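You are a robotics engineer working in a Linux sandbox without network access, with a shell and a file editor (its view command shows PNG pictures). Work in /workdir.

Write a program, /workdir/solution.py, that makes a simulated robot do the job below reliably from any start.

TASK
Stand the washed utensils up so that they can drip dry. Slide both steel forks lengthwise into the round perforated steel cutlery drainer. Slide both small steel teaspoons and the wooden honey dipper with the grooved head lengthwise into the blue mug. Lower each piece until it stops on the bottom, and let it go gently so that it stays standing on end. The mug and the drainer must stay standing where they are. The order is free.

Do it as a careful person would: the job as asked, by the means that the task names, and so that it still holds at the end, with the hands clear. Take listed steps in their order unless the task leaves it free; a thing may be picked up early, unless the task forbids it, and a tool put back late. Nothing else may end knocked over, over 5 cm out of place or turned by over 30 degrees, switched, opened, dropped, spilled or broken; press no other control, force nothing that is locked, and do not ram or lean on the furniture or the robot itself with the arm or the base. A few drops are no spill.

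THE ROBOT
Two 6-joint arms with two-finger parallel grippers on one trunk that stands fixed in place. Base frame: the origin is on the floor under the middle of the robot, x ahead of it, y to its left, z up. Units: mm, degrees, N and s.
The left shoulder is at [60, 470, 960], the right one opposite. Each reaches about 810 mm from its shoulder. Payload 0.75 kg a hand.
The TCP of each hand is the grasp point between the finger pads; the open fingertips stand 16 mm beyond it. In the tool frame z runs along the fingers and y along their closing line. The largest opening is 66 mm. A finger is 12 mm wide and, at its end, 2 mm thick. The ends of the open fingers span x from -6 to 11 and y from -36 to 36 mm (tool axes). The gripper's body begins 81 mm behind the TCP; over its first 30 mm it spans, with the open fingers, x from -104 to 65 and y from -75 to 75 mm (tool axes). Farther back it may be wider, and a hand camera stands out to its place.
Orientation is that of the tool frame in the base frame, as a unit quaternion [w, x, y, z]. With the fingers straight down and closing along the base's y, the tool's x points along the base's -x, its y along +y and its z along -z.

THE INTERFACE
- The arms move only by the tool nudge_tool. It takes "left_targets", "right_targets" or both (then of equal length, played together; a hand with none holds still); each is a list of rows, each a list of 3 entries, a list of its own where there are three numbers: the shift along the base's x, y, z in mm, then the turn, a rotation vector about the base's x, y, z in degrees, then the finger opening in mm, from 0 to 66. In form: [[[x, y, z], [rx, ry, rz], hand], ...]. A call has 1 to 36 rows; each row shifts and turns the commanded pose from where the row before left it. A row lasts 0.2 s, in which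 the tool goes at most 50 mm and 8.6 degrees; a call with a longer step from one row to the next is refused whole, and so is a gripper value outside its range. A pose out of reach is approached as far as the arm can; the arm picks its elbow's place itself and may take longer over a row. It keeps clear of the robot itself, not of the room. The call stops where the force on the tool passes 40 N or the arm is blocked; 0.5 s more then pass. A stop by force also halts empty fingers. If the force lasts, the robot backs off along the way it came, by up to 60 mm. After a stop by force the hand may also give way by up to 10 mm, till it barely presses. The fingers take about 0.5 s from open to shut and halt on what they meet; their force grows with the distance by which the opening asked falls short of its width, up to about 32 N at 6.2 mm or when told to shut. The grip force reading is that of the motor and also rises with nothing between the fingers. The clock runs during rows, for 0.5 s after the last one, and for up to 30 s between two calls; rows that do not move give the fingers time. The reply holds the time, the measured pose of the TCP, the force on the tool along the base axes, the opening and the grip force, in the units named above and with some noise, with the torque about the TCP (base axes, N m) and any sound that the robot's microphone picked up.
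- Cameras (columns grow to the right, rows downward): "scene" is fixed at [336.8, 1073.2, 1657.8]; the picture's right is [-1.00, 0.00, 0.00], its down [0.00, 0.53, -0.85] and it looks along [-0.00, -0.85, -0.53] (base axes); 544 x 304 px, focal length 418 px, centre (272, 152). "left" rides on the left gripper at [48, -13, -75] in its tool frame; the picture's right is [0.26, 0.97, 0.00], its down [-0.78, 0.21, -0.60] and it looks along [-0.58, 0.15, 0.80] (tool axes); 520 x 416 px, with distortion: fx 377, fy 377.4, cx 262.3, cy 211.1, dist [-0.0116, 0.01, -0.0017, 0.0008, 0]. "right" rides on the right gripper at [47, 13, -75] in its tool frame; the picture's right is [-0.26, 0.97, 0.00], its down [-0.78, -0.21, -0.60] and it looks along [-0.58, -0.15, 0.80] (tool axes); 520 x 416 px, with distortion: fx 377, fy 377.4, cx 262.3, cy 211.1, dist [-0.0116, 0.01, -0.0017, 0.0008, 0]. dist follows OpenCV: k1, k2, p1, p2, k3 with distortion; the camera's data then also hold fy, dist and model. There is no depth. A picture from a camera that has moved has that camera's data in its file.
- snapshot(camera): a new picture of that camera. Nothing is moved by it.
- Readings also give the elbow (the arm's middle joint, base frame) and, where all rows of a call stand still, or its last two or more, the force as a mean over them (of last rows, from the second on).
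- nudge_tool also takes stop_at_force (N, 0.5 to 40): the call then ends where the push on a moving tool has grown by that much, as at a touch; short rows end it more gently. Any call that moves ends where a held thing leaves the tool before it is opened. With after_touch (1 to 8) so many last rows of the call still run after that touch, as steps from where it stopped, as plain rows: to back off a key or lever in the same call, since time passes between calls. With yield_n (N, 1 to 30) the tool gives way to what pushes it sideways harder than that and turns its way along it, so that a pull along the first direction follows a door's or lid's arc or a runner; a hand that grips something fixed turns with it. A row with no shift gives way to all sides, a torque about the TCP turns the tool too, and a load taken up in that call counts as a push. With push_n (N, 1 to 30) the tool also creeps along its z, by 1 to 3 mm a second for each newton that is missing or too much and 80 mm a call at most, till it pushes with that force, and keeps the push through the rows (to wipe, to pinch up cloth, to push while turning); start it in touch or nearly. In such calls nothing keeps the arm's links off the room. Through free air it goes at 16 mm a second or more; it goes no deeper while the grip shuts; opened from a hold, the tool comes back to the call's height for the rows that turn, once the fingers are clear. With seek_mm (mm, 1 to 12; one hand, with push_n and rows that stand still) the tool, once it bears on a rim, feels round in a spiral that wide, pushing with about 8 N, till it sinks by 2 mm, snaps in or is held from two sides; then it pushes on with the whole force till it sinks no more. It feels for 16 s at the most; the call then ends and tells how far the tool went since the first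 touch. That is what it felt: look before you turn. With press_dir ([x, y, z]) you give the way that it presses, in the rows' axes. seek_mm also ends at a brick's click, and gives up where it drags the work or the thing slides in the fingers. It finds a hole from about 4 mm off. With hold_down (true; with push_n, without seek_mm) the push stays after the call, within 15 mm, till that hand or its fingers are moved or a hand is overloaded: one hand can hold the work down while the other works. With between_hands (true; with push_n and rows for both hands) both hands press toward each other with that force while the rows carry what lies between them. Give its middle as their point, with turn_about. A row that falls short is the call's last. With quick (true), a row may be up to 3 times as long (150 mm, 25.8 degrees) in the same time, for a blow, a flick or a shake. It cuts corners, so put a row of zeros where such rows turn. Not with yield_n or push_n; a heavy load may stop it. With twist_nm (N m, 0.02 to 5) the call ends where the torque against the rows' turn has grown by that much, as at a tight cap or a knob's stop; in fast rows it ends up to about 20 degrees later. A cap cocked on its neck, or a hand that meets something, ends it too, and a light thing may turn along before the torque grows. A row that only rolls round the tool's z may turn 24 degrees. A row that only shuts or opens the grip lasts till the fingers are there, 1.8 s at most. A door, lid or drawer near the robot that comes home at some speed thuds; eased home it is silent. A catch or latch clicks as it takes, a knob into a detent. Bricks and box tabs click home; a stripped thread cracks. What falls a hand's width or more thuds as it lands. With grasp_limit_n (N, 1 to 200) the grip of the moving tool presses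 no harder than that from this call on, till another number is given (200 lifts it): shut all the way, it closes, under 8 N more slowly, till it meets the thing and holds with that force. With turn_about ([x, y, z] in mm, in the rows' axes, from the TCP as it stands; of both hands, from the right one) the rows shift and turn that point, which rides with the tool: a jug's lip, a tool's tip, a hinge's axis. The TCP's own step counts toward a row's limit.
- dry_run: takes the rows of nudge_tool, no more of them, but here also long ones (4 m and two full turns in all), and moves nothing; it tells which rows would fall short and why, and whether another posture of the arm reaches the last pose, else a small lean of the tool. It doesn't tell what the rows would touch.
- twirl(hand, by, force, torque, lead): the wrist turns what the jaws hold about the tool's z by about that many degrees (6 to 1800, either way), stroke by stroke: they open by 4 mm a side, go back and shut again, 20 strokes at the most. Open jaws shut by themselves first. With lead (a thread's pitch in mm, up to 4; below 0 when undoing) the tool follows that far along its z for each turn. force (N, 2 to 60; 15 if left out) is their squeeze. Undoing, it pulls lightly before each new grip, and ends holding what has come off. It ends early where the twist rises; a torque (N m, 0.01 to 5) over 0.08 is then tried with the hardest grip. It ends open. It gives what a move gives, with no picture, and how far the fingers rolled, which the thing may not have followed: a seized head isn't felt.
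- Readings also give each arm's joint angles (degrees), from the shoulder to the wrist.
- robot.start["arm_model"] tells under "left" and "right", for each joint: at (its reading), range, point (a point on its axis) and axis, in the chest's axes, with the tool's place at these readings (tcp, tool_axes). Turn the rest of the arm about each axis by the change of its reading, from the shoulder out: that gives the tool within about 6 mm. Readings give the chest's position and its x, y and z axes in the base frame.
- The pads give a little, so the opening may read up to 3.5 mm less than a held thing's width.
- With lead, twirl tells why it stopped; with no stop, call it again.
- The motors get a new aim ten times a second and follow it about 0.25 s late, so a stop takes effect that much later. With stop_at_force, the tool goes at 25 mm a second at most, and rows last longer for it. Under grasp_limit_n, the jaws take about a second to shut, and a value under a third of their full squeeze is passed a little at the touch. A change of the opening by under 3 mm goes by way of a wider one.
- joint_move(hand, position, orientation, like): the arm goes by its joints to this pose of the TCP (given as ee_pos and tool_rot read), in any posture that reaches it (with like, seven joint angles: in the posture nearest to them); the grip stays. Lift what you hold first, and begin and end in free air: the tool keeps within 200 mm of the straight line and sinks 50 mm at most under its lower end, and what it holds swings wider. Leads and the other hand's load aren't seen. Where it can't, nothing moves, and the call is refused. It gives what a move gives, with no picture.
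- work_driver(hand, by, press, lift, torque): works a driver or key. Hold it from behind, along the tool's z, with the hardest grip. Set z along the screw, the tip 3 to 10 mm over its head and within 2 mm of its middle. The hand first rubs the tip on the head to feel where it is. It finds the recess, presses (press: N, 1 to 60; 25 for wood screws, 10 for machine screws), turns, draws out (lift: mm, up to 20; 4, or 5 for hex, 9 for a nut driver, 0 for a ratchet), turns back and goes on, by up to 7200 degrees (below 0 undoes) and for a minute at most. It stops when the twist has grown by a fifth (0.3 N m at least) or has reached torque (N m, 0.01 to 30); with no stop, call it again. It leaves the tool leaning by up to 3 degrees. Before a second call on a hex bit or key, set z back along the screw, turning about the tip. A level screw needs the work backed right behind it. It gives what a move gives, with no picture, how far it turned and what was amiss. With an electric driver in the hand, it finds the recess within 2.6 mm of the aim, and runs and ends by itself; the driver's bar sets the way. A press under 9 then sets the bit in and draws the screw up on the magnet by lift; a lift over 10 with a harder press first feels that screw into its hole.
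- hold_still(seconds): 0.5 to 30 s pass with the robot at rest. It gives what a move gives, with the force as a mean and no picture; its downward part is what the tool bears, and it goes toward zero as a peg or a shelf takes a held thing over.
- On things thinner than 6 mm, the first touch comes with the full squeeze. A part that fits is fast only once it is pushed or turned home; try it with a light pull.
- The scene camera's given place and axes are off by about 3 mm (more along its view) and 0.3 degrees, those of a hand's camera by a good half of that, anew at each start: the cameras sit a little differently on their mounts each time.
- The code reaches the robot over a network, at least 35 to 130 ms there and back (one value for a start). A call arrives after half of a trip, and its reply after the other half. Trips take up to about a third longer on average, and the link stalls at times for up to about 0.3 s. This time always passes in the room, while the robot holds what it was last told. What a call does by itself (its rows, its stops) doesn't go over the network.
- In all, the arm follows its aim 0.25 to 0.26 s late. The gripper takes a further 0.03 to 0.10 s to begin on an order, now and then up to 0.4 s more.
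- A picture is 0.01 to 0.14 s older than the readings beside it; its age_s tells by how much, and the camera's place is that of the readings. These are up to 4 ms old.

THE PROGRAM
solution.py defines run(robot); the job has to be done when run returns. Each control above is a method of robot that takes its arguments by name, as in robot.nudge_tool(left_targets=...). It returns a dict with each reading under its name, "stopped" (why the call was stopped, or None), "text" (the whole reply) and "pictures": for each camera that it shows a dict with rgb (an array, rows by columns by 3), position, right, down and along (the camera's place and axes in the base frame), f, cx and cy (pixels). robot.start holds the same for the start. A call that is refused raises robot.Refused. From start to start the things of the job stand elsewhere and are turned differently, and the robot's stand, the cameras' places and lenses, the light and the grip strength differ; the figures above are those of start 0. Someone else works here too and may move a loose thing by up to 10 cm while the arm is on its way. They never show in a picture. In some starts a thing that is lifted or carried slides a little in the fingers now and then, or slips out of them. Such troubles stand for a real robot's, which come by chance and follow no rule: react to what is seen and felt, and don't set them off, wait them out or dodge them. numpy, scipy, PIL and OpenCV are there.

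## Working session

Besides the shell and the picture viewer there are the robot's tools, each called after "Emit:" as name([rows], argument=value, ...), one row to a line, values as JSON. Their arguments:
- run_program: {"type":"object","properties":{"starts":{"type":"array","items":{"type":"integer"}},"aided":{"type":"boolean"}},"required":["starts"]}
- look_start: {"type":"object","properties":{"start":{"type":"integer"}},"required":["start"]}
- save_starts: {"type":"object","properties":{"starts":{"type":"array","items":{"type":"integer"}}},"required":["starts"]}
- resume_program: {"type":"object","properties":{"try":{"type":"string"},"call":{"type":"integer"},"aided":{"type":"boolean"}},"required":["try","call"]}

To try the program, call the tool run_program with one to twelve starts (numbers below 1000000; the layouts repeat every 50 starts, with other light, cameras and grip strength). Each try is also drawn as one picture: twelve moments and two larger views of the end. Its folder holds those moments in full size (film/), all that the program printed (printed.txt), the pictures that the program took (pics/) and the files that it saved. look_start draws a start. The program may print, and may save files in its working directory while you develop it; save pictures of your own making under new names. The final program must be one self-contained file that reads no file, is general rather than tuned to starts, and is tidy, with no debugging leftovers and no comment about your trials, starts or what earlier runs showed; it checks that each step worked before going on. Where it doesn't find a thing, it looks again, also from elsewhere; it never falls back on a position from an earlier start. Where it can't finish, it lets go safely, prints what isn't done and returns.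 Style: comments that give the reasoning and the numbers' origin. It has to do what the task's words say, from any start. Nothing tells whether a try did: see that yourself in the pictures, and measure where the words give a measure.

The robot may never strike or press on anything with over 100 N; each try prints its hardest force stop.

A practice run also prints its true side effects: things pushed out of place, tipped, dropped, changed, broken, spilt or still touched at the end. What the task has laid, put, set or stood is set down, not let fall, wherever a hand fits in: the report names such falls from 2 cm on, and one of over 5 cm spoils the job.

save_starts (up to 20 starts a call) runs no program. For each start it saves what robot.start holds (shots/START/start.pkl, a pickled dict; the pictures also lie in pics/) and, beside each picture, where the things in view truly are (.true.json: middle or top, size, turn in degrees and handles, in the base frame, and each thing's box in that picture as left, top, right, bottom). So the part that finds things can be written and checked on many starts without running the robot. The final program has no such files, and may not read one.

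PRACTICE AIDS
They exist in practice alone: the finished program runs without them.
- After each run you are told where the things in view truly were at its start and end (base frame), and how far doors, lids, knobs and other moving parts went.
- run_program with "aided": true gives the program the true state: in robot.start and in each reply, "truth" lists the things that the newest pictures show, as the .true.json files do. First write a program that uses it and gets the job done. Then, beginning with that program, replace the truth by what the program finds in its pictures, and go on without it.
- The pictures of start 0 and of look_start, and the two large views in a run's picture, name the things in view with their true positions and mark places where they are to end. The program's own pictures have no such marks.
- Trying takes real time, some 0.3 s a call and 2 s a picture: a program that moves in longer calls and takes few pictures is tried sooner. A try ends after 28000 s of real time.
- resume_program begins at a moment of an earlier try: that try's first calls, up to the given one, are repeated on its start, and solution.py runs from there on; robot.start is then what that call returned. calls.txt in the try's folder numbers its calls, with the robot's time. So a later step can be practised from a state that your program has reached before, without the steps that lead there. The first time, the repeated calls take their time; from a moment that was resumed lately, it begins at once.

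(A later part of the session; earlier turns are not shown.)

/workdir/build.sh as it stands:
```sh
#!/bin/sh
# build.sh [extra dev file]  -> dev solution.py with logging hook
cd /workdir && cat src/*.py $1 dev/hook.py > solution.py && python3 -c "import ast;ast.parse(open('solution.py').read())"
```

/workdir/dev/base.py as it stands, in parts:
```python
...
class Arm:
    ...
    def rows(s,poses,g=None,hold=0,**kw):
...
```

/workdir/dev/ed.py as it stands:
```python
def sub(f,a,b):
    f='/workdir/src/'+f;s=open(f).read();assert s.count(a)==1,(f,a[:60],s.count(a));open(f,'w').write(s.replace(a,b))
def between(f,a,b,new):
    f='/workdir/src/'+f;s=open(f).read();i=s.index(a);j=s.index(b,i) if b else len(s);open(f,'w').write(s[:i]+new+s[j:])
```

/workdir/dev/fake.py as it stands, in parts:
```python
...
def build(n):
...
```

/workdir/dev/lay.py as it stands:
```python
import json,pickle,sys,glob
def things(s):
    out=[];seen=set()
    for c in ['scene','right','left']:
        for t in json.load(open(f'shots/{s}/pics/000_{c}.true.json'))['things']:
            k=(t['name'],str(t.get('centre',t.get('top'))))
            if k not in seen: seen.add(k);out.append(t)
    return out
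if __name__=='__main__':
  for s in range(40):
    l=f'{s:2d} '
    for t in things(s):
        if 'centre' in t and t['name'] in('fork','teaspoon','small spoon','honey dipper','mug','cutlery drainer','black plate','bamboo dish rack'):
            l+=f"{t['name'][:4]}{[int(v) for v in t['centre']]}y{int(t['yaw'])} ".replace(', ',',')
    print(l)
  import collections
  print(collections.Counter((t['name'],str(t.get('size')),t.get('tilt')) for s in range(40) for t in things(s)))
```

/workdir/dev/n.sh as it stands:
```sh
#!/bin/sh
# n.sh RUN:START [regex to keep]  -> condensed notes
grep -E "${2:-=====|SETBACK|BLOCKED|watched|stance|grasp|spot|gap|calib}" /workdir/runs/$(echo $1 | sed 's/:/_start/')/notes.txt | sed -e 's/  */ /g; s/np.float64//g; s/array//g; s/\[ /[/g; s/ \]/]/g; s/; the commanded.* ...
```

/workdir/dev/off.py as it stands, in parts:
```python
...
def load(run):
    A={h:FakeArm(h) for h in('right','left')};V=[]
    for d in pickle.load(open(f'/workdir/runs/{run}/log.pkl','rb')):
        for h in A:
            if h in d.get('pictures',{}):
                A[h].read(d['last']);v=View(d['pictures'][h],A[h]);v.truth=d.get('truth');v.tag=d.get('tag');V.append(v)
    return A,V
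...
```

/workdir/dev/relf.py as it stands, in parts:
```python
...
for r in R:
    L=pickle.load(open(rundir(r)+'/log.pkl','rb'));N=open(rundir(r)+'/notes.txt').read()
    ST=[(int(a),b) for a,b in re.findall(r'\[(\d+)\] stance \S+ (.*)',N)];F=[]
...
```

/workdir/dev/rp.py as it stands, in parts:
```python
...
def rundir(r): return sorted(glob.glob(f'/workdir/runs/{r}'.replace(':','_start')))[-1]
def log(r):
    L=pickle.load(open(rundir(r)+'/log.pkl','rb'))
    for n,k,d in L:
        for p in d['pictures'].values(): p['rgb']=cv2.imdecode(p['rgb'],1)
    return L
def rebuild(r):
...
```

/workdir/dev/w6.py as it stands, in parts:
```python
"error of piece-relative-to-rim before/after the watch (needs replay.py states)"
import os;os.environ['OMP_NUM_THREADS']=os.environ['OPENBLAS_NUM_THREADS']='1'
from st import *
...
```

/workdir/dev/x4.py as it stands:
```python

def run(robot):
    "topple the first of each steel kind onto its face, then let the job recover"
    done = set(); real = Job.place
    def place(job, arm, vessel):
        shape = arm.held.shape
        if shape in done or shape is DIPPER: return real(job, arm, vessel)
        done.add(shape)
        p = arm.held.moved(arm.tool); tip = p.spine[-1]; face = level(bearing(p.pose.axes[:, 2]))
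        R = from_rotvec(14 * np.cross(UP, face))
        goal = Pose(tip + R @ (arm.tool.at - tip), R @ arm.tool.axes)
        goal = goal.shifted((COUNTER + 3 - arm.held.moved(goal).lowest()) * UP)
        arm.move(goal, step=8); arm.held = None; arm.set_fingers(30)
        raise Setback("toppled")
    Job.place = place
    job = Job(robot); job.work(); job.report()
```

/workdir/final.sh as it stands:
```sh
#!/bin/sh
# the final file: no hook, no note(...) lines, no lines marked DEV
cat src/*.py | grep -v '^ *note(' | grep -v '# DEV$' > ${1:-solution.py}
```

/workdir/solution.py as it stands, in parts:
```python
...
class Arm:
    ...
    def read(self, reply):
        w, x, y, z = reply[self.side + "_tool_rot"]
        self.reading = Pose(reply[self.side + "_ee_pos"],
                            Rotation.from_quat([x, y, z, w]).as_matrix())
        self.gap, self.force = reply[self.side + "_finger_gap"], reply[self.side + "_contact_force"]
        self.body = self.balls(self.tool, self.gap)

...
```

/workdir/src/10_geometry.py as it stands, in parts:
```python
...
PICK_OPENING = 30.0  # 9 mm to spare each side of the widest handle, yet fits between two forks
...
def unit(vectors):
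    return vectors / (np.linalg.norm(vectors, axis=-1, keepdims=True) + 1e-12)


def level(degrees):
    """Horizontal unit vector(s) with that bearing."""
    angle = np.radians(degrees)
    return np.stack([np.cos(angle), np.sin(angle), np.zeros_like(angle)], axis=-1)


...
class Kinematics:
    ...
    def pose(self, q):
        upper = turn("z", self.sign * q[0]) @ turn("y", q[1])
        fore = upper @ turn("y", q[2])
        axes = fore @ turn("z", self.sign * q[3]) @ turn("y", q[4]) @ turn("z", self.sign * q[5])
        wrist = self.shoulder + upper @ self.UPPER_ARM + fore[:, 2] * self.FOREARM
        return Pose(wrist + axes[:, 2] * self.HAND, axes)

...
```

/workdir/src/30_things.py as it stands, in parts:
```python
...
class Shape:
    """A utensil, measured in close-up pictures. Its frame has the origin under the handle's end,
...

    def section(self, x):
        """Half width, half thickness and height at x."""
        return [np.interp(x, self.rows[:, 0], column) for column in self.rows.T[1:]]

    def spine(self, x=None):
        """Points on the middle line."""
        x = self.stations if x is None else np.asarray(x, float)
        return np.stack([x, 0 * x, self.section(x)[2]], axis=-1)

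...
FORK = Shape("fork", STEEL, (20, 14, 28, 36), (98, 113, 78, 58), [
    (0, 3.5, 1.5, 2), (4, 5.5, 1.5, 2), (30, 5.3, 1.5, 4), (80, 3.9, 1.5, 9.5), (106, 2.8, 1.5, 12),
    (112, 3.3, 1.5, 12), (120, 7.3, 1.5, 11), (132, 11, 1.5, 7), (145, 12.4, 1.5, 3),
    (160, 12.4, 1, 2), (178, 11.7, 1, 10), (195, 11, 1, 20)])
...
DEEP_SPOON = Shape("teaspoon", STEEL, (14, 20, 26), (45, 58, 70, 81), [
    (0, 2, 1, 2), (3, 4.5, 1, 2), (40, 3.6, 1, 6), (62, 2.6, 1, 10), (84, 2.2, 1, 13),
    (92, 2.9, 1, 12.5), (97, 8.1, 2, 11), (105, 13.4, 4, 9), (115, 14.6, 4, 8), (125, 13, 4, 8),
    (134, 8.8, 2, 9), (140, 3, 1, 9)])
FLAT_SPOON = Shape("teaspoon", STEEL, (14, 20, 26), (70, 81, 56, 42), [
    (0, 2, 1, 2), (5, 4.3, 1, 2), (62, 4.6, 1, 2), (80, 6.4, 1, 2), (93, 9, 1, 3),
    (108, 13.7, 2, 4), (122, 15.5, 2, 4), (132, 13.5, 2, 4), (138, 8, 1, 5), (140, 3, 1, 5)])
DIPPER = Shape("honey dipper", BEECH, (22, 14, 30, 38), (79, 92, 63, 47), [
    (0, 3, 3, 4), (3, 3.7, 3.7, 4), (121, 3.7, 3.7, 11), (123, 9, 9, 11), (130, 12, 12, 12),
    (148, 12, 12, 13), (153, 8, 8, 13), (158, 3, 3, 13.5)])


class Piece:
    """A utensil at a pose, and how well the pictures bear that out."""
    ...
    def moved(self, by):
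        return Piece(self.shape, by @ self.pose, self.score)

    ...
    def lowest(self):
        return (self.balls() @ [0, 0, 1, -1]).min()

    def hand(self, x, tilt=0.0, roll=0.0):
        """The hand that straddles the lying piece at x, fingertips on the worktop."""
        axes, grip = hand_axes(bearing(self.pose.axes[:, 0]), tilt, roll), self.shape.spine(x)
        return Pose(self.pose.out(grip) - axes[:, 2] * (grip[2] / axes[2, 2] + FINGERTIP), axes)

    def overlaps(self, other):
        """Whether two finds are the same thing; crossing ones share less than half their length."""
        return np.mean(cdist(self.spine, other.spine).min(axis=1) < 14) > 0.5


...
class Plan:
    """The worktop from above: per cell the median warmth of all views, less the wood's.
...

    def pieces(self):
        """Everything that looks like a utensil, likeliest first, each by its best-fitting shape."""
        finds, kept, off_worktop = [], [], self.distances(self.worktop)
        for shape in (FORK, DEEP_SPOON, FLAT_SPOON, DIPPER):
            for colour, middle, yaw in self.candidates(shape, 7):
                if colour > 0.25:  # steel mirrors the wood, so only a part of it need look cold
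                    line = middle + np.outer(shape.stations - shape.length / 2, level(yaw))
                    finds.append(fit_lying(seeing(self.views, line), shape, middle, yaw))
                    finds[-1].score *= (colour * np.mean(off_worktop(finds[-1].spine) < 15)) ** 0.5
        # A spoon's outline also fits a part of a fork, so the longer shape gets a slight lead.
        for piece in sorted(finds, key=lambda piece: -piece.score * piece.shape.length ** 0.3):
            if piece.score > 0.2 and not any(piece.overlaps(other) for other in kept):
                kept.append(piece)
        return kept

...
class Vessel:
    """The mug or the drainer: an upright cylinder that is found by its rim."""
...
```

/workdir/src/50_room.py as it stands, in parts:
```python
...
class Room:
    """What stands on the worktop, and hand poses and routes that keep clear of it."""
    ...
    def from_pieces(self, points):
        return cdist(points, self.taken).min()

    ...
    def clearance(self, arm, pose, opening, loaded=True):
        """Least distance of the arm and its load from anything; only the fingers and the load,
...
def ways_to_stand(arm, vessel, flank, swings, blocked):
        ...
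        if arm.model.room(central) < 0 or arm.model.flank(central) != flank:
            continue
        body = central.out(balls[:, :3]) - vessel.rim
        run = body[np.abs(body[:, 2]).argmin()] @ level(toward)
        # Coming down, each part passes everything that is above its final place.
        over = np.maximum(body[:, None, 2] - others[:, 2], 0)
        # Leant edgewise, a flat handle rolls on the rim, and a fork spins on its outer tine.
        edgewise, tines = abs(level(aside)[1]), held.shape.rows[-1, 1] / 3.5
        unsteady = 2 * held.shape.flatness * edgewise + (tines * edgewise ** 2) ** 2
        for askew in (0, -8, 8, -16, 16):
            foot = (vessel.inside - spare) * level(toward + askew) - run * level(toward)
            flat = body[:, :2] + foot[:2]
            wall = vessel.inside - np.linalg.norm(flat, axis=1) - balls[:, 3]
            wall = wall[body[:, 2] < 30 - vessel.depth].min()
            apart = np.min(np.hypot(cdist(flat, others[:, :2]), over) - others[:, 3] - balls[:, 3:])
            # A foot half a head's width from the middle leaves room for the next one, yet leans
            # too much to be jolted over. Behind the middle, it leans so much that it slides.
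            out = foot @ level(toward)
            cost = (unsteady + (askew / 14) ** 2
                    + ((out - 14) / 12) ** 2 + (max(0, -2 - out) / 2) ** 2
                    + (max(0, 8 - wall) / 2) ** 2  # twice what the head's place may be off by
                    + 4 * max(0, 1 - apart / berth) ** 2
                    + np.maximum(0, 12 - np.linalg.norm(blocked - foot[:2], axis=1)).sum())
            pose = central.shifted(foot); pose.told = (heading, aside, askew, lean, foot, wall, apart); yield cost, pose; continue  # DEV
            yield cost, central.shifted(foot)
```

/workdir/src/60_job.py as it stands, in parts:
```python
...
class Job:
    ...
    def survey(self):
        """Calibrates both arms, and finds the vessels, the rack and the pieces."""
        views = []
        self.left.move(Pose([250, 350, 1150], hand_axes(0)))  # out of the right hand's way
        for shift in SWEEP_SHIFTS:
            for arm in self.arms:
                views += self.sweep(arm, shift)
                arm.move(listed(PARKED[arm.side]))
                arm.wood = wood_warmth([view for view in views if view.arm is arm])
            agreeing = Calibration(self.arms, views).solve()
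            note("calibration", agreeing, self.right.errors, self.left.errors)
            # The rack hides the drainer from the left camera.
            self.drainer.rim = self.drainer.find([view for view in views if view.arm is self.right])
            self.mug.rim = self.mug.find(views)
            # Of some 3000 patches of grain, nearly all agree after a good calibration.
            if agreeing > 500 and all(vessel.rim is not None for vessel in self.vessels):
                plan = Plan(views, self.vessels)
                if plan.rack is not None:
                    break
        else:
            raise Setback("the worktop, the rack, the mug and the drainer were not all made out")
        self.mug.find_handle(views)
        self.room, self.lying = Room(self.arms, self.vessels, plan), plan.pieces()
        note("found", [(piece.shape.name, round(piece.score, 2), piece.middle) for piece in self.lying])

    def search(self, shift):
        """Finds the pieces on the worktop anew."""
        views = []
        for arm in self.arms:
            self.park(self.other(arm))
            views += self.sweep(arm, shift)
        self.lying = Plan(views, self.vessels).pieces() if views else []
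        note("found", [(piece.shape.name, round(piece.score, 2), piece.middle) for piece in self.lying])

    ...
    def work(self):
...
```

Emit:
run_program(starts=[34,38,41], aided=true)

```text
start 34: the program ran to its end; ended at 1156 s after 649 calls; force stops 0; side effects: sink spoon on the floor; rag was pushed out of place; picture: runs/024_start34/film.png
truly, at the start (base frame, mm): fork middle [381.0, -223.0, 911.0], turned 79.0 degrees; fork middle [460.0, -212.0, 911.0], turned 94.0 degrees; teaspoon middle [376.0, 179.0, 907.0], turned -78.0 degrees; small spoon middle [459.0, 284.0, 902.0], turned 0.0 degrees; honey dipper middle [519.0, -178.0, 909.0], turned 0.0 degrees; mug middle [380.0, 11.0, 947.0], turned -91.0 degrees; black plate middle [569.0, 71.0, 1168.0], turned -80.0 degrees; drinking glass middle [605.0, -3.0, 1034.0], turned -89.0 degrees; cutlery drainer middle [621.0, -134.0, 967.0], turned -90.0 degrees; drinking glass middle [641.0, 163.0, 1034.0], turned -10.0 degrees; drinking glass middle [673.0, 9.0, 1034.0], turned -69.0 degrees; deep bowl middle [670.0, 88.0, 1158.0], turned -77.0 degrees; dish cloth middle [667.0, -264.0, 910.0], its own corners [[566.0, -220.0, 903.0], [574.0, -318.0, 912.0], [764.0, -280.0, 919.0], [762.0, -234.0, 903.0]], 39% lying open; bamboo dish rack middle [701.0, 94.0, 1021.0], turned -80.0 degrees; flowered plate middle [717.0, 97.0, 1183.0], turned -77.0 degrees
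truly, at the end (base frame, mm): fork middle [586.0, -159.0, 999.0], turned 30.0 degrees; fork middle [575.0, -128.0, 1000.0], turned -1.0 degrees; teaspoon middle [402.0, 252.0, 908.0], turned -1.0 degrees; mug top [380.0, 29.0, 907.0], turned -91.0 degrees; honey dipper middle [403.0, 45.0, 984.0], turned -65.0 degrees; black plate middle [569.0, 71.0, 1168.0], turned -80.0 degrees; mug middle [380.0, 11.0, 947.0], turned -91.0 degrees; dish cloth middle [614.0, -260.0, 910.0], its own corners [[526.0, -195.0, 903.0], [513.0, -290.0, 909.0], [706.0, -295.0, 918.0], [714.0, -249.0, 903.0]], 39% lying open
truly, parts that move: tap spout turns from -15 (shut) to 50 (open) degrees: 0 at the start, 0 to 0 on the way, 0 at the end
Setback: toppled.
Setback: the fork is no longer where it was seen.
Setback: toppled.
Setback: the fork is no longer where it was seen.
Setback: toppled.
Not done: a teaspoon is not standing in the mug.
Not done: a teaspoon is not standing in the mug.

start 38: the program ran to its end; ended at 1889 s after 1073 calls; force stops 0; side effects: none; picture: runs/024_start38/film.png
truly, at the start (base frame, mm): fork middle [350.0, -221.0, 911.0], turned 94.0 degrees; fork middle [415.0, -177.0, 911.0], turned -94.0 degrees; teaspoon middle [347.0, 199.0, 907.0], turned 102.0 degrees; small spoon middle [409.0, 284.0, 902.0], turned 0.0 degrees; honey dipper middle [469.0, -178.0, 909.0], turned 0.0 degrees; mug middle [356.0, 10.0, 947.0], turned 161.0 degrees; black plate middle [519.0, 71.0, 1168.0], turned -80.0 degrees; drinking glass middle [555.0, -3.0, 1034.0], turned -89.0 degrees; cutlery drainer middle [577.0, -153.0, 967.0], turned 92.0 degrees; drinking glass middle [591.0, 163.0, 1034.0], turned -10.0 degrees; deep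 bowl middle [620.0, 88.0, 1158.0], turned -77.0 degrees; drinking glass middle [623.0, 9.0, 1034.0], turned -69.0 degrees; dish cloth middle [617.0, -264.0, 910.0], its own corners [[516.0, -220.0, 903.0], [524.0, -317.0, 912.0], [714.0, -280.0, 919.0], [712.0, -234.0, 903.0]], 39% lying open; bamboo dish rack middle [651.0, 94.0, 1021.0], turned -80.0 degrees; nylon fork middle [700.0, -114.0, 998.0], turned -21.0 degrees; utensil pot middle [709.0, -88.0, 963.0], turned -90.0 degrees
truly, at the end (base frame, mm): fork middle [536.0, -134.0, 1001.0], turned -13.0 degrees; fork middle [569.0, -196.0, 1000.0], turned 82.0 degrees; teaspoon middle [383.0, 180.0, 908.0], turned -57.0 degrees; mug top [373.0, 4.0, 907.0], turned 161.0 degrees; small spoon middle [412.0, 345.0, 903.0], turned -8.0 degrees; honey dipper middle [361.0, 31.0, 985.0], turned 134.0 degrees; black plate middle [519.0, 71.0, 1168.0], turned -80.0 degrees; drinking glass middle [591.0, 163.0, 1034.0], turned -10.0 degrees; deep bowl middle [620.0, 88.0, 1158.0], turned -77.0 degrees; mug middle [356.0, 10.0, 947.0], turned 161.0 degrees; cutlery drainer middle [579.0, -152.0, 967.0], turned 91.0 degrees; dish cloth middle [617.0, -262.0, 910.0], its own corners [[518.0, -218.0, 903.0], [519.0, -304.0, 920.0], [714.0, -279.0, 919.0], [712.0, -234.0, 903.0]], 37% lying open
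truly, parts that move: tap spout turns from -15 (shut) to 50 (open) degrees: 0 at the start, 0 to 0 on the way, 0 at the end; pan cupboard door turns from 0 (shut) to 92 (open) degrees: 0 at the start, 0 to 0 on the way, 0 at the end
Setback: toppled.
Setback: the fork is no longer where it was seen.
Setback: toppled.
Setback: toppled.
Setback: the fingers shut to 0 mm on a handle of 7 mm.
Setback: the fork is no longer where it was seen.
Setback: the fork is no longer where it was seen.
Setback: there is no room for the left hand at the mug.
Setback: there is no room for the left hand at the mug.
Setback: the teaspoon is not to be seen over the mug.
Not done: a teaspoon is not standing in the mug.
Not done: a teaspoon is not standing in the mug.
A fork was set down in the drainer, but does not show plainly there.

start 41: the program ran to its end; ended at 979 s after 537 calls; force stops 0; side effects: none; picture: runs/024_start41/film.png
truly, at the start (base frame, mm): fork middle [329.0, -329.0, 911.0], turned 82.0 degrees; cutlery drainer top [610.0, -178.0, 903.0], turned -90.0 degrees; fork middle [405.0, -280.0, 911.0], turned -90.0 degrees; teaspoon middle [335.0, 127.0, 907.0], turned -115.0 degrees; small spoon middle [409.0, 234.0, 902.0], turned 0.0 degrees; honey dipper middle [469.0, -228.0, 909.0], turned 0.0 degrees; mug middle [374.0, -27.0, 947.0], turned 92.0 degrees; black plate middle [519.0, 21.0, 1168.0], turned -80.0 degrees; drinking glass middle [555.0, -53.0, 1034.0], turned -89.0 degrees; cutlery drainer middle [610.0, -179.0, 967.0], turned -72.0 degrees; drinking glass middle [591.0, 113.0, 1034.0], turned -10.0 degrees; dish cloth middle [617.0, -314.0, 910.0], its own corners [[516.0, -270.0, 903.0], [524.0, -367.0, 912.0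], [714.0, -330.0, 919.0], [712.0, -284.0, 903.0]], 39% lying open; deep bowl middle [620.0, 38.0, 1158.0], turned -77.0 degrees; drinking glass middle [623.0, -41.0, 1034.0], turned -69.0 degrees; nylon fork middle [700.0, -164.0, 998.0], turned -21.0 degrees; bamboo dish rack middle [651.0, 44.0, 1021.0], turned -80.0 degrees
truly, at the end (base frame, mm): fork middle [311.0, -170.0, 900.0], turned -37.0 degrees; fork middle [599.0, -223.0, 1000.0], turned 70.0 degrees; teaspoon middle [383.0, 174.0, 908.0], turned 24.0 degrees; mug top [375.0, -45.0, 907.0], turned 92.0 degrees; small spoon middle [401.0, -50.0, 976.0], turned -93.0 degrees; honey dipper middle [364.0, -18.0, 985.0], turned -17.0 degrees; black plate middle [519.0, 21.0, 1168.0], turned -80.0 degrees; dish cloth middle [617.0, -314.0, 910.0], its own corners [[516.0, -270.0, 903.0], [524.0, -367.0, 912.0], [714.0, -330.0, 919.0], [712.0, -284.0, 903.0]], 39% lying open; mug middle [374.0, -27.0, 947.0], turned 92.0 degrees; cutlery drainer middle [610.0, -179.0, 967.0], turned -72.0 degrees; deep bowl middle [620.0, 38.0, 1158.0], turned -77.0 degrees
truly, parts that move: tap spout turns from -15 (shut) to 50 (open) degrees: 0 at the start, 0 to 0 on the way, 0 at the end
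Setback: toppled.
Setback: toppled.
Setback: toppled.
Not done: a fork is not standing in the drainer.
Not done: a teaspoon is not standing in the mug.
A fork was set down in the drainer, but does not show plainly there.
```

```bash
cd /workdir; ./build.sh; cat /tmp/f0.txt /tmp/f1.txt | awk '$2!="spot" || $NF>4.5' | tr '\n' ';'; echo; python3 dev/fs.py | cut -c1-135; cd dev; cat > fd.py <<'E'
"searches vs truth: fd.py RUN.."
from rp import *
for r in sys.argv[1:]:
    L=pickle.load(open(rundir(r)+'/log.pkl','rb'));N=open(rundir(r)+'/notes.txt').read();print('==',r);seen=set()
    for m in re.finditer(r'\[(\d+)\] found (.*)',N):
        i=int(m[1]);F=[(a[0],float(b),np.array(eval(c))) for a,b,c in re.findall(r"\('([a-z ]+)', \(?([\d.]+)\)?, \((\[.*?\])",re.sub(r'np.float64|array','',m[2]))]
        T={}
        for j in range(i-36,i+1):
            for t in L[j][2].get('truth') or []:
                if t['name'] in('fork','teaspoon','small spoon','honey dipper') and 'centre' in t and t['centre'][2]<950: T[t['name'],tuple(np.int32(t['centre'])//8)]=t
        o=[]
        for t in T.values():
            f=[x for x in F if np.linalg.norm((x[2]-t['centre'])[:2])<35];F=[x for x in F if not any(x is y for y in f)]
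            s=f"{t['name'][:5]}{np.int32(t['centre']).tolist()}y{t['yaw']:.0f}t{t['tilt']}"
            if s not in seen or not f: o.append(s+'->'+','.join(f"{x[0]}{x[1]}" for x in f))
            seen.add(s)
        if i>45: print(i,*o,'| extra',*[f"{x[0]}{x[1]}{np.int32(x[2]).tolist()}" for x in F])
E
python3 fd.py 024:34 024:38 024:41 020:23
```

```text
9 spot [105   0   0] 0 15;23 spot [-13  -6   0] 29 14;45 spot [-39  21   0] 89 4.9;49 spot [  3 104   0] 89 5.6;
0 lean[9,9,12,12,12] wall[26,29,35,35,35] apart[487,491,497,508,508] clear[4,9,11,11,20] room[17,23,35,43,45] cost[0,0,0,1,8] gx[20,20,
1 lean[9,9,12,12,15] wall[21,24,26,28,29] apart[0,1,7,10,12] clear[4,9,14,19,19] room[13,17,24,32,47] cost[2,3,4,6,12] gx[20,20,20,28,2
2 lean[9,9,12,15,15] wall[6,7,11,12,14] apart[459,462,484,496,501] clear[6,9,13,14,15] room[9,11,23,31,40] cost[0,0,0,3,6] gx[14,14,14,
3 lean[9,12,15,15,15] wall[6,7,7,10,10] apart[3,5,7,8,11] clear[6,9,15,18,18] room[9,16,24,39,45] cost[1,1,3,5,8] gx[14,14,14,14,20] ya
4 lean[9,9,9,9,12] wall[6,6,7,7,10] apart[-2,1,4,7,8] clear[4,8,12,18,23] room[9,16,28,42,50] cost[1,1,2,6,12] gx[22,22,22,30,30] yaw[0
== 024:34
100 fork[545, -276, 918]y162t7->f0.3 honey[529, -161, 909]y-142t86->h0.5 | extra
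201 fork[573, -289, 916]y147t5->f0.29 | extra
268 small[404, 431, 2]y-16t89-> | extra
340 fork[511, -276, 912]y136t1->f0.31 small[404, 431, 2]y-16t89-> honey[493, -165, 909]y177t86->h0.47 | extra
464 teasp[402, 252, 908]y-1t176->t0.21 small[404, 431, 2]y-16t89-> honey[499, -165, 909]y154t86->h0.43 | extra
572 small[404, 431, 2]y-16t89-> | extra
610 small[404, 431, 2]y-16t89-> | extra
648 teasp[402, 252, 908]y-1t176-> small[404, 431, 2]y-16t89-> | extra
== 024:38
102 fork[469, -195, 917]y118t8->h0.39,f0.3 honey[468, -178, 909]y-1t86-> | extra
208 fork[476, -191, 917]y118t6->h0.41,f0.3 honey[476, -178, 909]y-2t86-> | extra
272 teasp[383, 180, 908]y-57t176->t0.22 honey[476, -178, 909]y-2t86-> | extra
336 small[414, 332, 903]y-17t90->t0.36 honey[476, -178, 909]y-2t86-> | extra
407 fork[498, -188, 916]y125t5->h0.42,f0.25 honey[494, -178, 909]y-175t86-> | extra
458 honey[494, -178, 909]y-175t86-> | extra
607 fork[384, -195, 911]y131t0->f0.47 | extra
765 small[414, 339, 903]y-10t90->t0.35 | extra
862 small[413, 344, 903]y-9t90->t0.34 | extra
958 small[412, 345, 903]y-8t90->t0.34 | extra
996 | extra
1034 | extra
1072 | extra
== 024:41
104 fork[311, -170, 900]y-37t174-> fork[406, -280, 911]y-90t0->f0.38 | extra
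235 fork[311, -170, 900]y-37t174-> small[396, 210, 903]y35t90->t0.45 | extra
352 fork[311, -170, 900]y-37t174-> teasp[383, 174, 908]y24t176->t0.23 | extra
460 fork[311, -170, 900]y-37t174-> | extra
498 fork[311, -170, 900]y-37t174-> | extra
536 | extra
== 020:23
175 honey[381, -223, 909]y171t86->h0.46 | extra
317 teasp[284, 80, 907]y-124t13->t0.3 | extra
386 fork[354, -280, 911]y-89t0->f0.37 teasp[399, -136, 908]y11t176-> honey[347, -205, 909]y-83t86->h0.4 | extra
472 teasp[399, -136, 908]y11t176-> honey[443, -266, 909]y-115t86->h0.41 | extra
641 teasp[399, -136, 908]y11t176-> | extra
679 teasp[399, -136, 908]y11t176-> | extra
717 teasp[399, -136, 908]y11t176-> | extra
```

```bash
cd /workdir/dev; cat pv.py; sed -n 1,40p rp.py | cut -c1-220; ./n.sh 024:38 '=====|watched|SETBACK|gap|grasp|refit|stance' 120 | tail -36 | head -26
```

```text
"plan of the search that ended at a call: pv.py RUN call [x y]"
from rp import *
r=sys.argv[1];A,V=rebuild(r);c=int(sys.argv[2]);W=[v for i,v in V.items() if c-38<=i<=c];off.note=lambda*a:0
N=open(rundir(r)+'/notes.txt').read();ve=[Vessel("drainer",57,135,132,[]),Vessel("mug",38,95,90,[])]
for v in ve: v.rim=np.array(re.search('inspected '+v.name+r' \[(.*?)\]',N)[1].split(),float)
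P=Plan(W,ve);im=cv2.applyColorMap(np.uint8(np.clip((P.warmth+.3)/.6,0,1)*255),cv2.COLORMAP_TURBO);g=lambda m:cv2.cvtColor(np.uint8(np.clip(m,0,1)*255),cv2.COLOR_GRAY2BGR)
p=np.array([float(sys.argv[3]),float(sys.argv[4]),906]);i,j=np.int32((p[:2]-REACH[0])/2)
ims=[cv2.resize(m[i-75:i+75,j-75:j+75][::-1,::-1],None,fx=2,fy=2) for m in(im,g(P.worktop*.3+P.likeness(STEEL)*.7),g(abs(P.edges)*4))]
for v in W:
    q=v.pixels(p[None])
    if v.sample(v.free,q[None])[0,0]>.5: ims.append(cv2.getRectSubPix(bgr(v),(300,300),tuple(map(float,q[0]))))
sheet(ims[:12],'/workdir/v/a.png',4,1)
"logs of dev builds: L=log('010_start0'); arms,views=rebuild(run) gives {index:View} with the run's calibration"
from off import *
import off,re,os
def rundir(r): return sorted(glob.glob(f'/workdir/runs/{r}'.replace(':','_start')))[-1]
def log(r):
    L=pickle.load(open(rundir(r)+'/log.pkl','rb'))
    for n,k,d in L:
        for p in d['pictures'].values(): p['rgb']=cv2.imdecode(p['rgb'],1)
    return L
def rebuild(r):
    L=log(r);A={h:FakeArm(h) for h in('right','left')};V={}
    for i,(n,k,d) in enumerate(L):
        if n=='snapshot':
            if k['camera'] in A: v=V[i]=View(d['pictures'][k['camera']],A[k['camera']]);v.truth=d.get('truth');v.i=i
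        else:
            for a in A.values(): a.read(d)
    S=list(V.values())[:sum(map(len,SURVEY.values()))];f=rundir(r)+'/err2.pkl'
    for h in A: A[h].wood=wood_warmth([v for v in S if v.arm is A[h]])
    if not os.path.exists(f):
        Calibration(list(A.values()),S).solve();pickle.dump({h:A[h].errors for h in A},open(f,'wb'))
    for h,e in pickle.load(open(f,'rb')).items(): A[h].errors=e
    return A,V
def draw(v,im,P,c=(0,255,0),closed=True): cv2.polylines(im,[np.int32(np.clip(v.pixels(P),-9e3,9e3)*8)],closed,c,1,cv2.LINE_AA,3)
def drawp(v,im,p,c=(0,255,0)): draw(v,im,p.shape.outline(p.pose.at[None],p.pose.axes[None],v.camera().at)[0],c)
def bgr(v): return v.rgb[...,::-1].copy()
if __name__=='__main__':
    L=log(sys.argv[1]);I=[]
    for a in sys.argv[4:]:
        a=[int(x) for x in a.split('-')];I+=[i for i in range(a[0],min(len(L),a[-1]+1)) if L[i][0]=='snapshot']
    sheet([list(L[i][2]['pictures'].values())[0]['rgb'][...,::-1] for i in I],'/workdir/v/a.png',int(sys.argv[2]),float(sys.argv[3]),I)
[629] stance 1 48 150 -16 9 [-21.9 5.5 0.] 20.89 8.62 15.02 18.78 5.0
[630] stance -1.0 -12 180 -16 12 [-10.8 14.5 0.] 27.66 13.43 18.22 34.15 2.01
[642] watched 2 [1. -1.5 -0.] 0.2 [0.3 0. 10.8]
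[642] stance -1.0 -12 180 -8 15 [-6.4 7.6 0.] 35.63 8.55 23.39 35.03 1.69
[667] ===== teaspoon left [415.6 335.9 901.5] 0.37
[675] grasp teaspoon 14 0 0 70.8 0.0
[678] refit 0.31 [-0.2 -0.6 0.]
[680] refit 0.32 [1.2 -0.3 0.]
[697] gap 4.0 8.7
[697] stance -1 12 330 0 9 [13.9 -4.5 0.] 6.1 7.25 12.39 7.17 3.95
[697] stance 1 -72 0 0 12 [2.5 -7.7 0.] 14.72 10.26 4.72 12.04 6.62
[698] stance -1.0 12 330 0 9 [13.9 -4.5 0.] 6.1 7.25 12.39 7.17 3.4
[708] watched 2 [-14.8 -1.3 -0.] 0.13 [7.3 0. -24.]
[708] stance -1.0 none
[708] SETBACK there is no room for the left hand at the mug 4.0
[765] ===== teaspoon left [415.4 342.5 902.] 0.35
[771] grasp teaspoon 14 0 0 71.25 0.0
[774] refit 0.32 [-0.5 0.5 0.]
[776] refit 0.28 [0.5 -0.3 0.]
[793] gap 4.2 8.7
[793] stance -1 12 330 0 9 [13.9 -4.5 0.] 6.1 7.81 12.39 6.04 4.16
[793] stance 1 -72 0 -8 12 [-1.3 -8.6 0.] 12.16 10.27 3.43 11.79 8.82
[794] stance -1.0 12 330 0 9 [13.9 -4.5 0.] 6.1 7.81 12.39 6.04 3.66
[804] watched 2 [-11.7 -3.7 -0.] 0.12 [8.2 -0. -27.3]
[804] stance -1.0 none
[804] SETBACK there is no room for the left hand at the mug 3.8
```

```bash
cd /workdir/dev; python3 - <<'E'
from ed import *
f='30_things.py'
sub(f,'''    def section(self, x):
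''','''    def face_down(self):
        """The same turned over, at the slope at which its weight rests lowest."""
        x, wide, thick, height = self.rows.T
        heights = np.outer(np.linspace(-0.2, 0.2, 81), x) - height
        heights -= (heights - thick).min(axis=1, keepdims=True)
        height = heights[(heights @ (wide * np.gradient(x))).argmin()]
        return Shape(self.name, self.warmth, self.grips, self.middles,
                     np.column_stack([x, wide, thick, height]))

    def section(self, x):
''')
sub(f,'''(158, 3, 3, 13.5)])
''','''(158, 3, 3, 13.5)])
SHAPES = [FORK, DEEP_SPOON, FLAT_SPOON, DIPPER]
FALLEN = [FORK.face_down(), DEEP_SPOON.face_down()]  # the others look much alike either way up
''')
sub(f,'def pieces(self):','def pieces(self, shapes):')
sub(f,'for shape in (FORK, DEEP_SPOON, FLAT_SPOON, DIPPER):','for shape in shapes:')
f='60_job.py'
sub(f,'plan.pieces()','plan.pieces(SHAPES)')
sub(f,'.pieces() if views','.pieces(SHAPES + FALLEN) if views')
E
cat > fl.py <<'E'
"scores per shape at searches: fl.py RUN call ..."
import os;os.environ['OMP_NUM_THREADS']=os.environ['OPENBLAS_NUM_THREADS']='1'
from rp import *
off.note=lambda*a:0;NM=dict(zip(SHAPES+FALLEN,'F D S H f d'.split()))
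for a in sys.argv[1:]:
    r,*C=a.split(',');A,V=rebuild(r);N=open(rundir(r)+'/notes.txt').read();ve=[Vessel("drainer",57,135,132,[]),Vessel("mug",38,95,90,[])]
    for v in ve: v.rim=np.array(re.search('inspected '+v.name+r' \[(.*?)\]',N)[1].split(),float)
    for c in map(int,C):
        P=Plan([v for i,v in V.items() if c-38<=i<=c],ve);F=[p for s in NM for p in P.pieces([s])];K=[]
        for p in sorted(F,key=lambda p:-p.score*p.shape.length**.3):
            k=[k for k in K if p.overlaps(k[0])]
            k[0].append(p) if k else K.append([p])
        print(r,c,*[str(np.int32(k[0].middle[:2]).tolist()).replace(' ','')+''.join(f"{NM[p.shape]}{p.score*100:.0f}"+('@%d'%(p.pose.at[2]-900))*(NM[p.shape].upper()==NM[k[0].shape].upper())+' ' for p in k[:3]) for k in K],flush=True)
E
python3 -c "
from off import *
for s in FALLEN: print(s.rows[:,3])"
(python3 fl.py 024:34,39,464,572,648 024:38,39,272,765 022:39,39,99,274 > /tmp/a.txt &  python3 fl.py 024:41,39,104,352,460 020:23,39,386,641 023:45,39,324 > /tmp/b.txt; wait); cat /tmp/a.txt /tmp/b.txt
```

```text
[ 2.5  2.8  3.   1.8  1.5  2.   3.7  8.7 13.8 16.1  9.6  1.1]
[15.8 15.6 10.   5.   1.   1.1  2.4  4.1  4.6  4.2  2.8  2.5]
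024:34 39 [379,-216]F46@0 f34@4 D24  [516,-171]H45@1  [458,-205]F42@0 f30@0 D23  [456,288]S46@0 D28 d22  [375,182]D43@0 S32 d29@4 
024:34 464 [496,-158]H43@2  [401,257]d30@0 D21@-1 
024:34 572 [401,256]d29@1 
024:34 648 [401,257]d28@0 
024:38 39 [475,-175]H52@0  [349,202]D54@1 d40@-1 S35  [357,-219]F47@-1 f40@2 D28  [409,287]S46@0 D30 d25  [422,-174]F39@-1 f28@0 D22 
024:38 272 [409,287]S49@0 D31 d25  [483,-174]H42@0  [484,-186]F30@1 f29@12 d21  [386,183]d29@0 D22@-2 
024:38 765 [415,342]S35@0 D24 d24  [387,183]d27@-1 D21@-2 
022:39 39 [278,-304]F46@-1 f39@4 D23  [354,237]S50@0 D34 d28  [296,87]D50@0 S38 d36@-1  [415,-224]H48@1  [368,-284]F42@0 f33@1 D25 
022:39 99 [339,-219]F46@0 f38@1 D26  [415,-225]H48@1  [296,87]D50@0 S37 d33@-1  [354,237]S49@0 D34 d27  [368,-284]F41@0 f33@1 D25 
022:39 274 [333,-256]F48@0 f42@2 D25  [412,-223]H49@1  [354,236]S50@0 D35 d28  [296,86]D49@0 S37 d32@-1 
024:41 39 [328,-327]F48@-1 f40@2 D26  [467,-225]H50@1  [332,130]D47@0 S35 d30@-1  [406,238]S46@0 D31 d25  [404,-277]F41@0 f34@0 D24 
024:41 104 [467,-225]H50@1  [405,238]S46@0 D31 d25  [332,130]D45@0 S34 d30@-1  [404,-277]F38@-1 f31@0 D25  [310,-169]f28@-1 
024:41 352 [467,-225]H50@1  [381,180]d34@1 D23@-2  [310,-168]f28@-1 
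024:41 460 [380,179]d33@1 D22@-2  [310,-169]f29@-1 
020:23 39 [414,-230]H48@0  [350,-282]F43@0 f36@1 D26  [356,231]S47@0 D32 d27  [290,-281]F41@-1 f36@3 D24  [358,59]D31@0 S25 d23@5 
020:23 386 [343,-207]H40@0  [349,-282]F37@0 f31@1 S30 
020:23 641
023:45 39 [335,-293]F46@0 f41@1 D25  [411,184]S50@0 D32 d29  [473,-277]H47@0  [387,-321]F43@-1 f32@0 D27  [371,5]D32@0 S22 d21@6 
023:45 324 [473,-277]H50@0  [376,13]D25@-1 
```

```bash
cd /workdir; cd dev; python3 - <<'E'
from fake import *
A={}
for fn in('/tmp/fake0.pkl','/tmp/fake25.pkl'): A.update(pickle.load(open(fn,'rb')))
C=Counter()
for n,N in A.items():
    P=[]
    for a in N:
        if a[0]=='=====': P.append([])
        P[-1].append(a)
    s=[[a for a in Q if a[0]=='stance'][-1] for Q in P[:2]]
    C[' | '.join(' '.join(map(f,a[2:6])) for a in s)+' apart %d clear %d'%(s[1][8],s[1][9]//3*3)]+=1
    if n in (9,23,45,49):
        for a in N:
            if a[0]=='spot' or a[0]=='grasp' and a[1]=='teaspoon': print(n,*map(f,a),end='; ')
        print()
for k,v in sorted(C.items()): print(v,k)
E
```

```text
Traceback (most recent call last):
  File "<stdin>", line 1, in <module>
  File "/workdir/dev/fake.py", line 3, in <module>
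    from off import *
ModuleNotFoundError: No module named 'off'
```

```bash
cd /workdir/dev; cat > ff.py <<'E'
from fake import *
A={}
for fn in('/tmp/fake0.pkl','/tmp/fake25.pkl'): A.update(pickle.load(open(fn,'rb')))
C=Counter()
for n,N in A.items():
    P=[]
    for a in N:
        if a[0]=='=====': P.append([])
        P[-1].append(a)
    s=[[a for a in Q if a[0]=='stance'][-1] for Q in P[:2]]
    C[' | '.join(' '.join(map(f,a[2:6])) for a in s)+' apart %d clear %d'%(s[1][8],s[1][9]//3*3)]+=1
    if n in (9,23,45,49):
        for a in N:
            if a[0]=='spot' or a[0]=='grasp' and a[1]=='teaspoon': print(n,*map(f,a),end='; ')
        print()
for k,v in sorted(C.items()): print(v,k)
E
python3 ff.py
```

```text
9 spot [105   0   0] 0 15; 9 grasp teaspoon 14 0 0 67 0; 9 grasp teaspoon 14 0 0 12 0.18; 
23 spot [-13  -6   0] 29 14; 23 grasp teaspoon 14 0 0 10 1.1; 23 grasp teaspoon none; 23 grasp teaspoon 58 0 24 13 5.5; 23 spot [-69 -28   0] 0 1.9; 23 grasp teaspoon 14 0 0 26 0; 23 spot [ -3 -44   0] 29 2.3; 
45 grasp teaspoon 14 0 0 13 0.11; 45 grasp teaspoon none; 45 grasp teaspoon 58 -5 0 20 2.1; 45 spot [-39  21   0] 89 4.9; 45 grasp teaspoon 14 0 0 26 0; 45 spot [ -3 -14   0] 29 1.4; 
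49 spot [-22 -19   0] -30 1.8; 49 grasp teaspoon 14 0 0 10 1.1; 49 grasp teaspoon none; 49 grasp teaspoon 45 0 0 14 0; 49 spot [  3 104   0] 89 5.6; 49 grasp teaspoon 14 0 0 25 0; 
1 -12 180 -8 12 | 84 180 0 9 apart 8 clear 15
1 -12 180 0 12 | 72 210 8 9 apart 11 clear 18
1 0 180 0 12 | 12 210 16 12 apart 5 clear 12
4 0 180 0 12 | 72 210 8 9 apart 8 clear 18
2 0 180 0 12 | 84 210 8 9 apart 11 clear 18
1 12 180 0 12 | 12 150 -16 15 apart 8 clear 9
1 36 180 0 12 | 12 150 -8 12 apart 3 clear 12
1 36 180 0 12 | 72 210 16 12 apart 7 clear 12
2 48 180 0 12 | 12 150 -16 12 apart 7 clear 12
2 48 180 0 12 | 60 210 16 12 apart 5 clear 12
1 48 180 0 12 | 72 210 0 9 apart 0 clear 3
4 48 180 0 12 | 72 210 8 12 apart 3 clear 12
1 48 180 0 12 | 84 210 16 12 apart 7 clear 12
2 48 180 0 12 | 84 210 16 9 apart 5 clear 3
1 48 180 0 12 | 96 210 16 12 apart 9 clear 12
1 48 180 0 9 | 0 150 -8 12 apart 8 clear 9
2 48 180 0 9 | 12 150 -8 12 apart 7 clear 12
1 48 180 0 9 | 72 210 8 12 apart 7 clear 12
1 48 210 0 9 | 48 150 -16 9 apart 9 clear 15
2 60 180 0 12 | 12 150 -16 12 apart 9 clear 12
1 60 180 0 12 | 48 150 0 9 apart 0 clear 3
1 60 180 0 12 | 48 150 0 9 apart 0 clear 9
1 60 180 0 12 | 84 210 0 9 apart 0 clear 9
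1 60 180 0 12 | 84 210 8 12 apart 3 clear 12
1 60 180 0 12 | 96 210 16 9 apart 5 clear 9
1 60 180 0 9 | 72 210 16 12 apart 10 clear 12
1 60 180 0 9 | 84 210 8 12 apart 7 clear 12
1 60 180 0 9 | 96 210 8 12 apart 7 clear 12
1 72 180 0 12 | 12 150 -16 12 apart 11 clear 12
4 72 180 0 12 | 48 150 -8 12 apart 3 clear 12
1 72 180 0 12 | 48 150 0 9 apart 0 clear 9
1 72 180 0 12 | 84 210 0 9 apart 0 clear 3
1 72 180 0 9 | 96 210 8 12 apart 7 clear 12
1 84 180 0 12 | 48 150 -16 12 apart 7 clear 12
1 84 180 0 12 | 60 150 0 9 apart 0 clear 9
```

```bash
cd /workdir/dev; python3 - <<'E'
from ed import *
f='50_room.py'
sub(f,'''        unsteady = 2 * held.shape.flatness * edgewise + (tines * edgewise ** 2) ** 2
''','''        drawback = 2 * held.shape.flatness * edgewise + (tines * edgewise ** 2) ** 2
        if not vessel.contents:  # the side toward the shoulder is kept free for the next piece
            drawback += 3 * max(0, level(toward) @ unit(arm.model.shoulder - vessel.rim))
''')
sub(f,'cost = (unsteady +','cost = (drawback +')
E
cat > sp.py <<'E'
from fake import *
real=Room.spot
def spot(self,arm):
    p=real(self,arm);q=arm.held.moved(p);o=self.off_worktop(q.spine);q0=arm.held.moved(arm.tool)
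    print(q.shape.name,'from',f(q0.spine[0]),f(q0.spine[-1]),'to',f(q.spine[0]),f(q.spine[-1]),'pieces',f(self.from_pieces(q.spine)),'ends',f(o.max()),'weight',f(o[15:43].max()),'clear',f(self.clearance(arm,q.hand(q.shape.grips[0]),PICK_OPENING,loaded=False)));raise KeyError
Room.spot=spot
for n in map(int,sys.argv[1:]):
    J=build(n);print(n,'mug',f(J.mug.rim),J.mug.handle,[(p.shape.name[0],f(p.spine[0][:2]),f(p.spine[-1][:2])) for p in J.lying if p.shape.name[0]!='t'])
    try: J.work()
    except KeyError: pass
E
python3 sp.py 9 23 45 39 35
```

```text
9 mug [ 304 -162  995] 2.0 [('f', '[ 295 -232]', '[ 295 -427]'), ('f', '[ 355 -232]', '[ 355 -427]'), ('h', '[ 419 -199]', '[ 419 -357]')]
fork from [ 295 -232  902] [ 295 -427  920] to [ 400 -232  902] [ 400 -427  920] pieces 19 ends 14 weight -16 clear 18
23 mug [ 313 -108  995] -1.0 [('f', '[ 295 -182]', '[ 295 -377]'), ('f', '[ 355 -182]', '[ 355 -377]'), ('h', '[ 419 -149]', '[ 419 -307]')]
fork from [ 295 -182  902] [ 295 -377  920] to [ 232 -202  902] [ 329 -371  920] pieces 16 ends 14 weight -18 clear 22
45 mug [ 393 -122  995] 178.0 [('f', '[ 326 -195]', '[ 333 -390]'), ('f', '[ 382 -418]', '[ 382 -223]'), ('h', '[ 469 -199]', '[ 469 -357]')]
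teaspoon from [434 -16 901] [301  26 908] to [357  78 901] [314 -54 908] pieces 211 ends -20 weight -26 clear 26
39 mug [ 283 -119  995] 89.0 [('f', '[ 271 -211]', '[ 292 -404]'), ('f', '[ 382 -190]', '[ 359 -383]'), ('h', '[ 419 -149]', '[ 419 -307]')]
fork from [ 382 -190  902] [ 359 -383  920] to [ 279 -235  902] [ 434 -352  920] pieces 28 ends -14 weight -30 clear 30
35 mug [ 391 -166  995] 114.0 [('f', '[ 326 -232]', '[ 347 -425]'), ('f', '[ 405 -232]', '[ 405 -427]'), ('h', '[ 469 -199]', '[ 469 -357]')]
fork from [ 405 -232  902] [ 405 -427  920] to [ 316 -296  902] [ 485 -393  920] pieces 25 ends -22 weight -36 clear 34
```

```bash
cd /workdir/dev; python3 - <<'E'
from ed import *
f='50_room.py'
between(f,'            # The weight acts between','            hand = piece.hand(piece.shape.grips[0])\n            way','''            # The weight acts short of the last fifth, so only that may reach past an edge.
            overhang = self.off_worktop(piece.spine)
            most, body = overhang.max(), overhang[:40].max()
            cost = (np.linalg.norm(shift) / 40 + abs(yaw) / 20
                    + (max(0, 30 - self.from_pieces(piece.spine)) / 6) ** 2
                    + max(0, most + 10) / 5 + (max(0, body + 35) / 10) ** 2)
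            if body > -15 or cost >= least:
                continue
''')
E
python3 sp.py 9 23 45 39 35 | grep from; cd ..; ./build.sh; (nice python3 dev/fake.py 0 25 > /tmp/f0.txt 2>&1; nice python3 dev/fake.py 25 50 > /tmp/f1.txt 2>&1 ) >/dev/null 2>&1 &
cd /workdir; cp -r src /tmp/src_025; ./final.sh /tmp/final_025.py
```

```text
fork from [ 295 -232  902] [ 295 -427  920] to [ 400 -232  902] [ 400 -427  920] pieces 19 ends 14 weight -16 clear 18
fork from [ 295 -182  902] [ 295 -377  920] to [ 265 -189  902] [ 265 -384  920] pieces 77 ends 20 weight -10 clear 12
teaspoon from [434 -16 901] [301  26 908] to [357  78 901] [314 -54 908] pieces 211 ends -20 weight -26 clear 26
fork from [ 382 -190  902] [ 359 -383  920] to [ 279 -235  902] [ 434 -352  920] pieces 28 ends -14 weight -30 clear 30
fork from [ 405 -232  902] [ 405 -427  920] to [ 323 -311  902] [ 492 -408  920] pieces 34 ends -8 weight -22 clear 46
```

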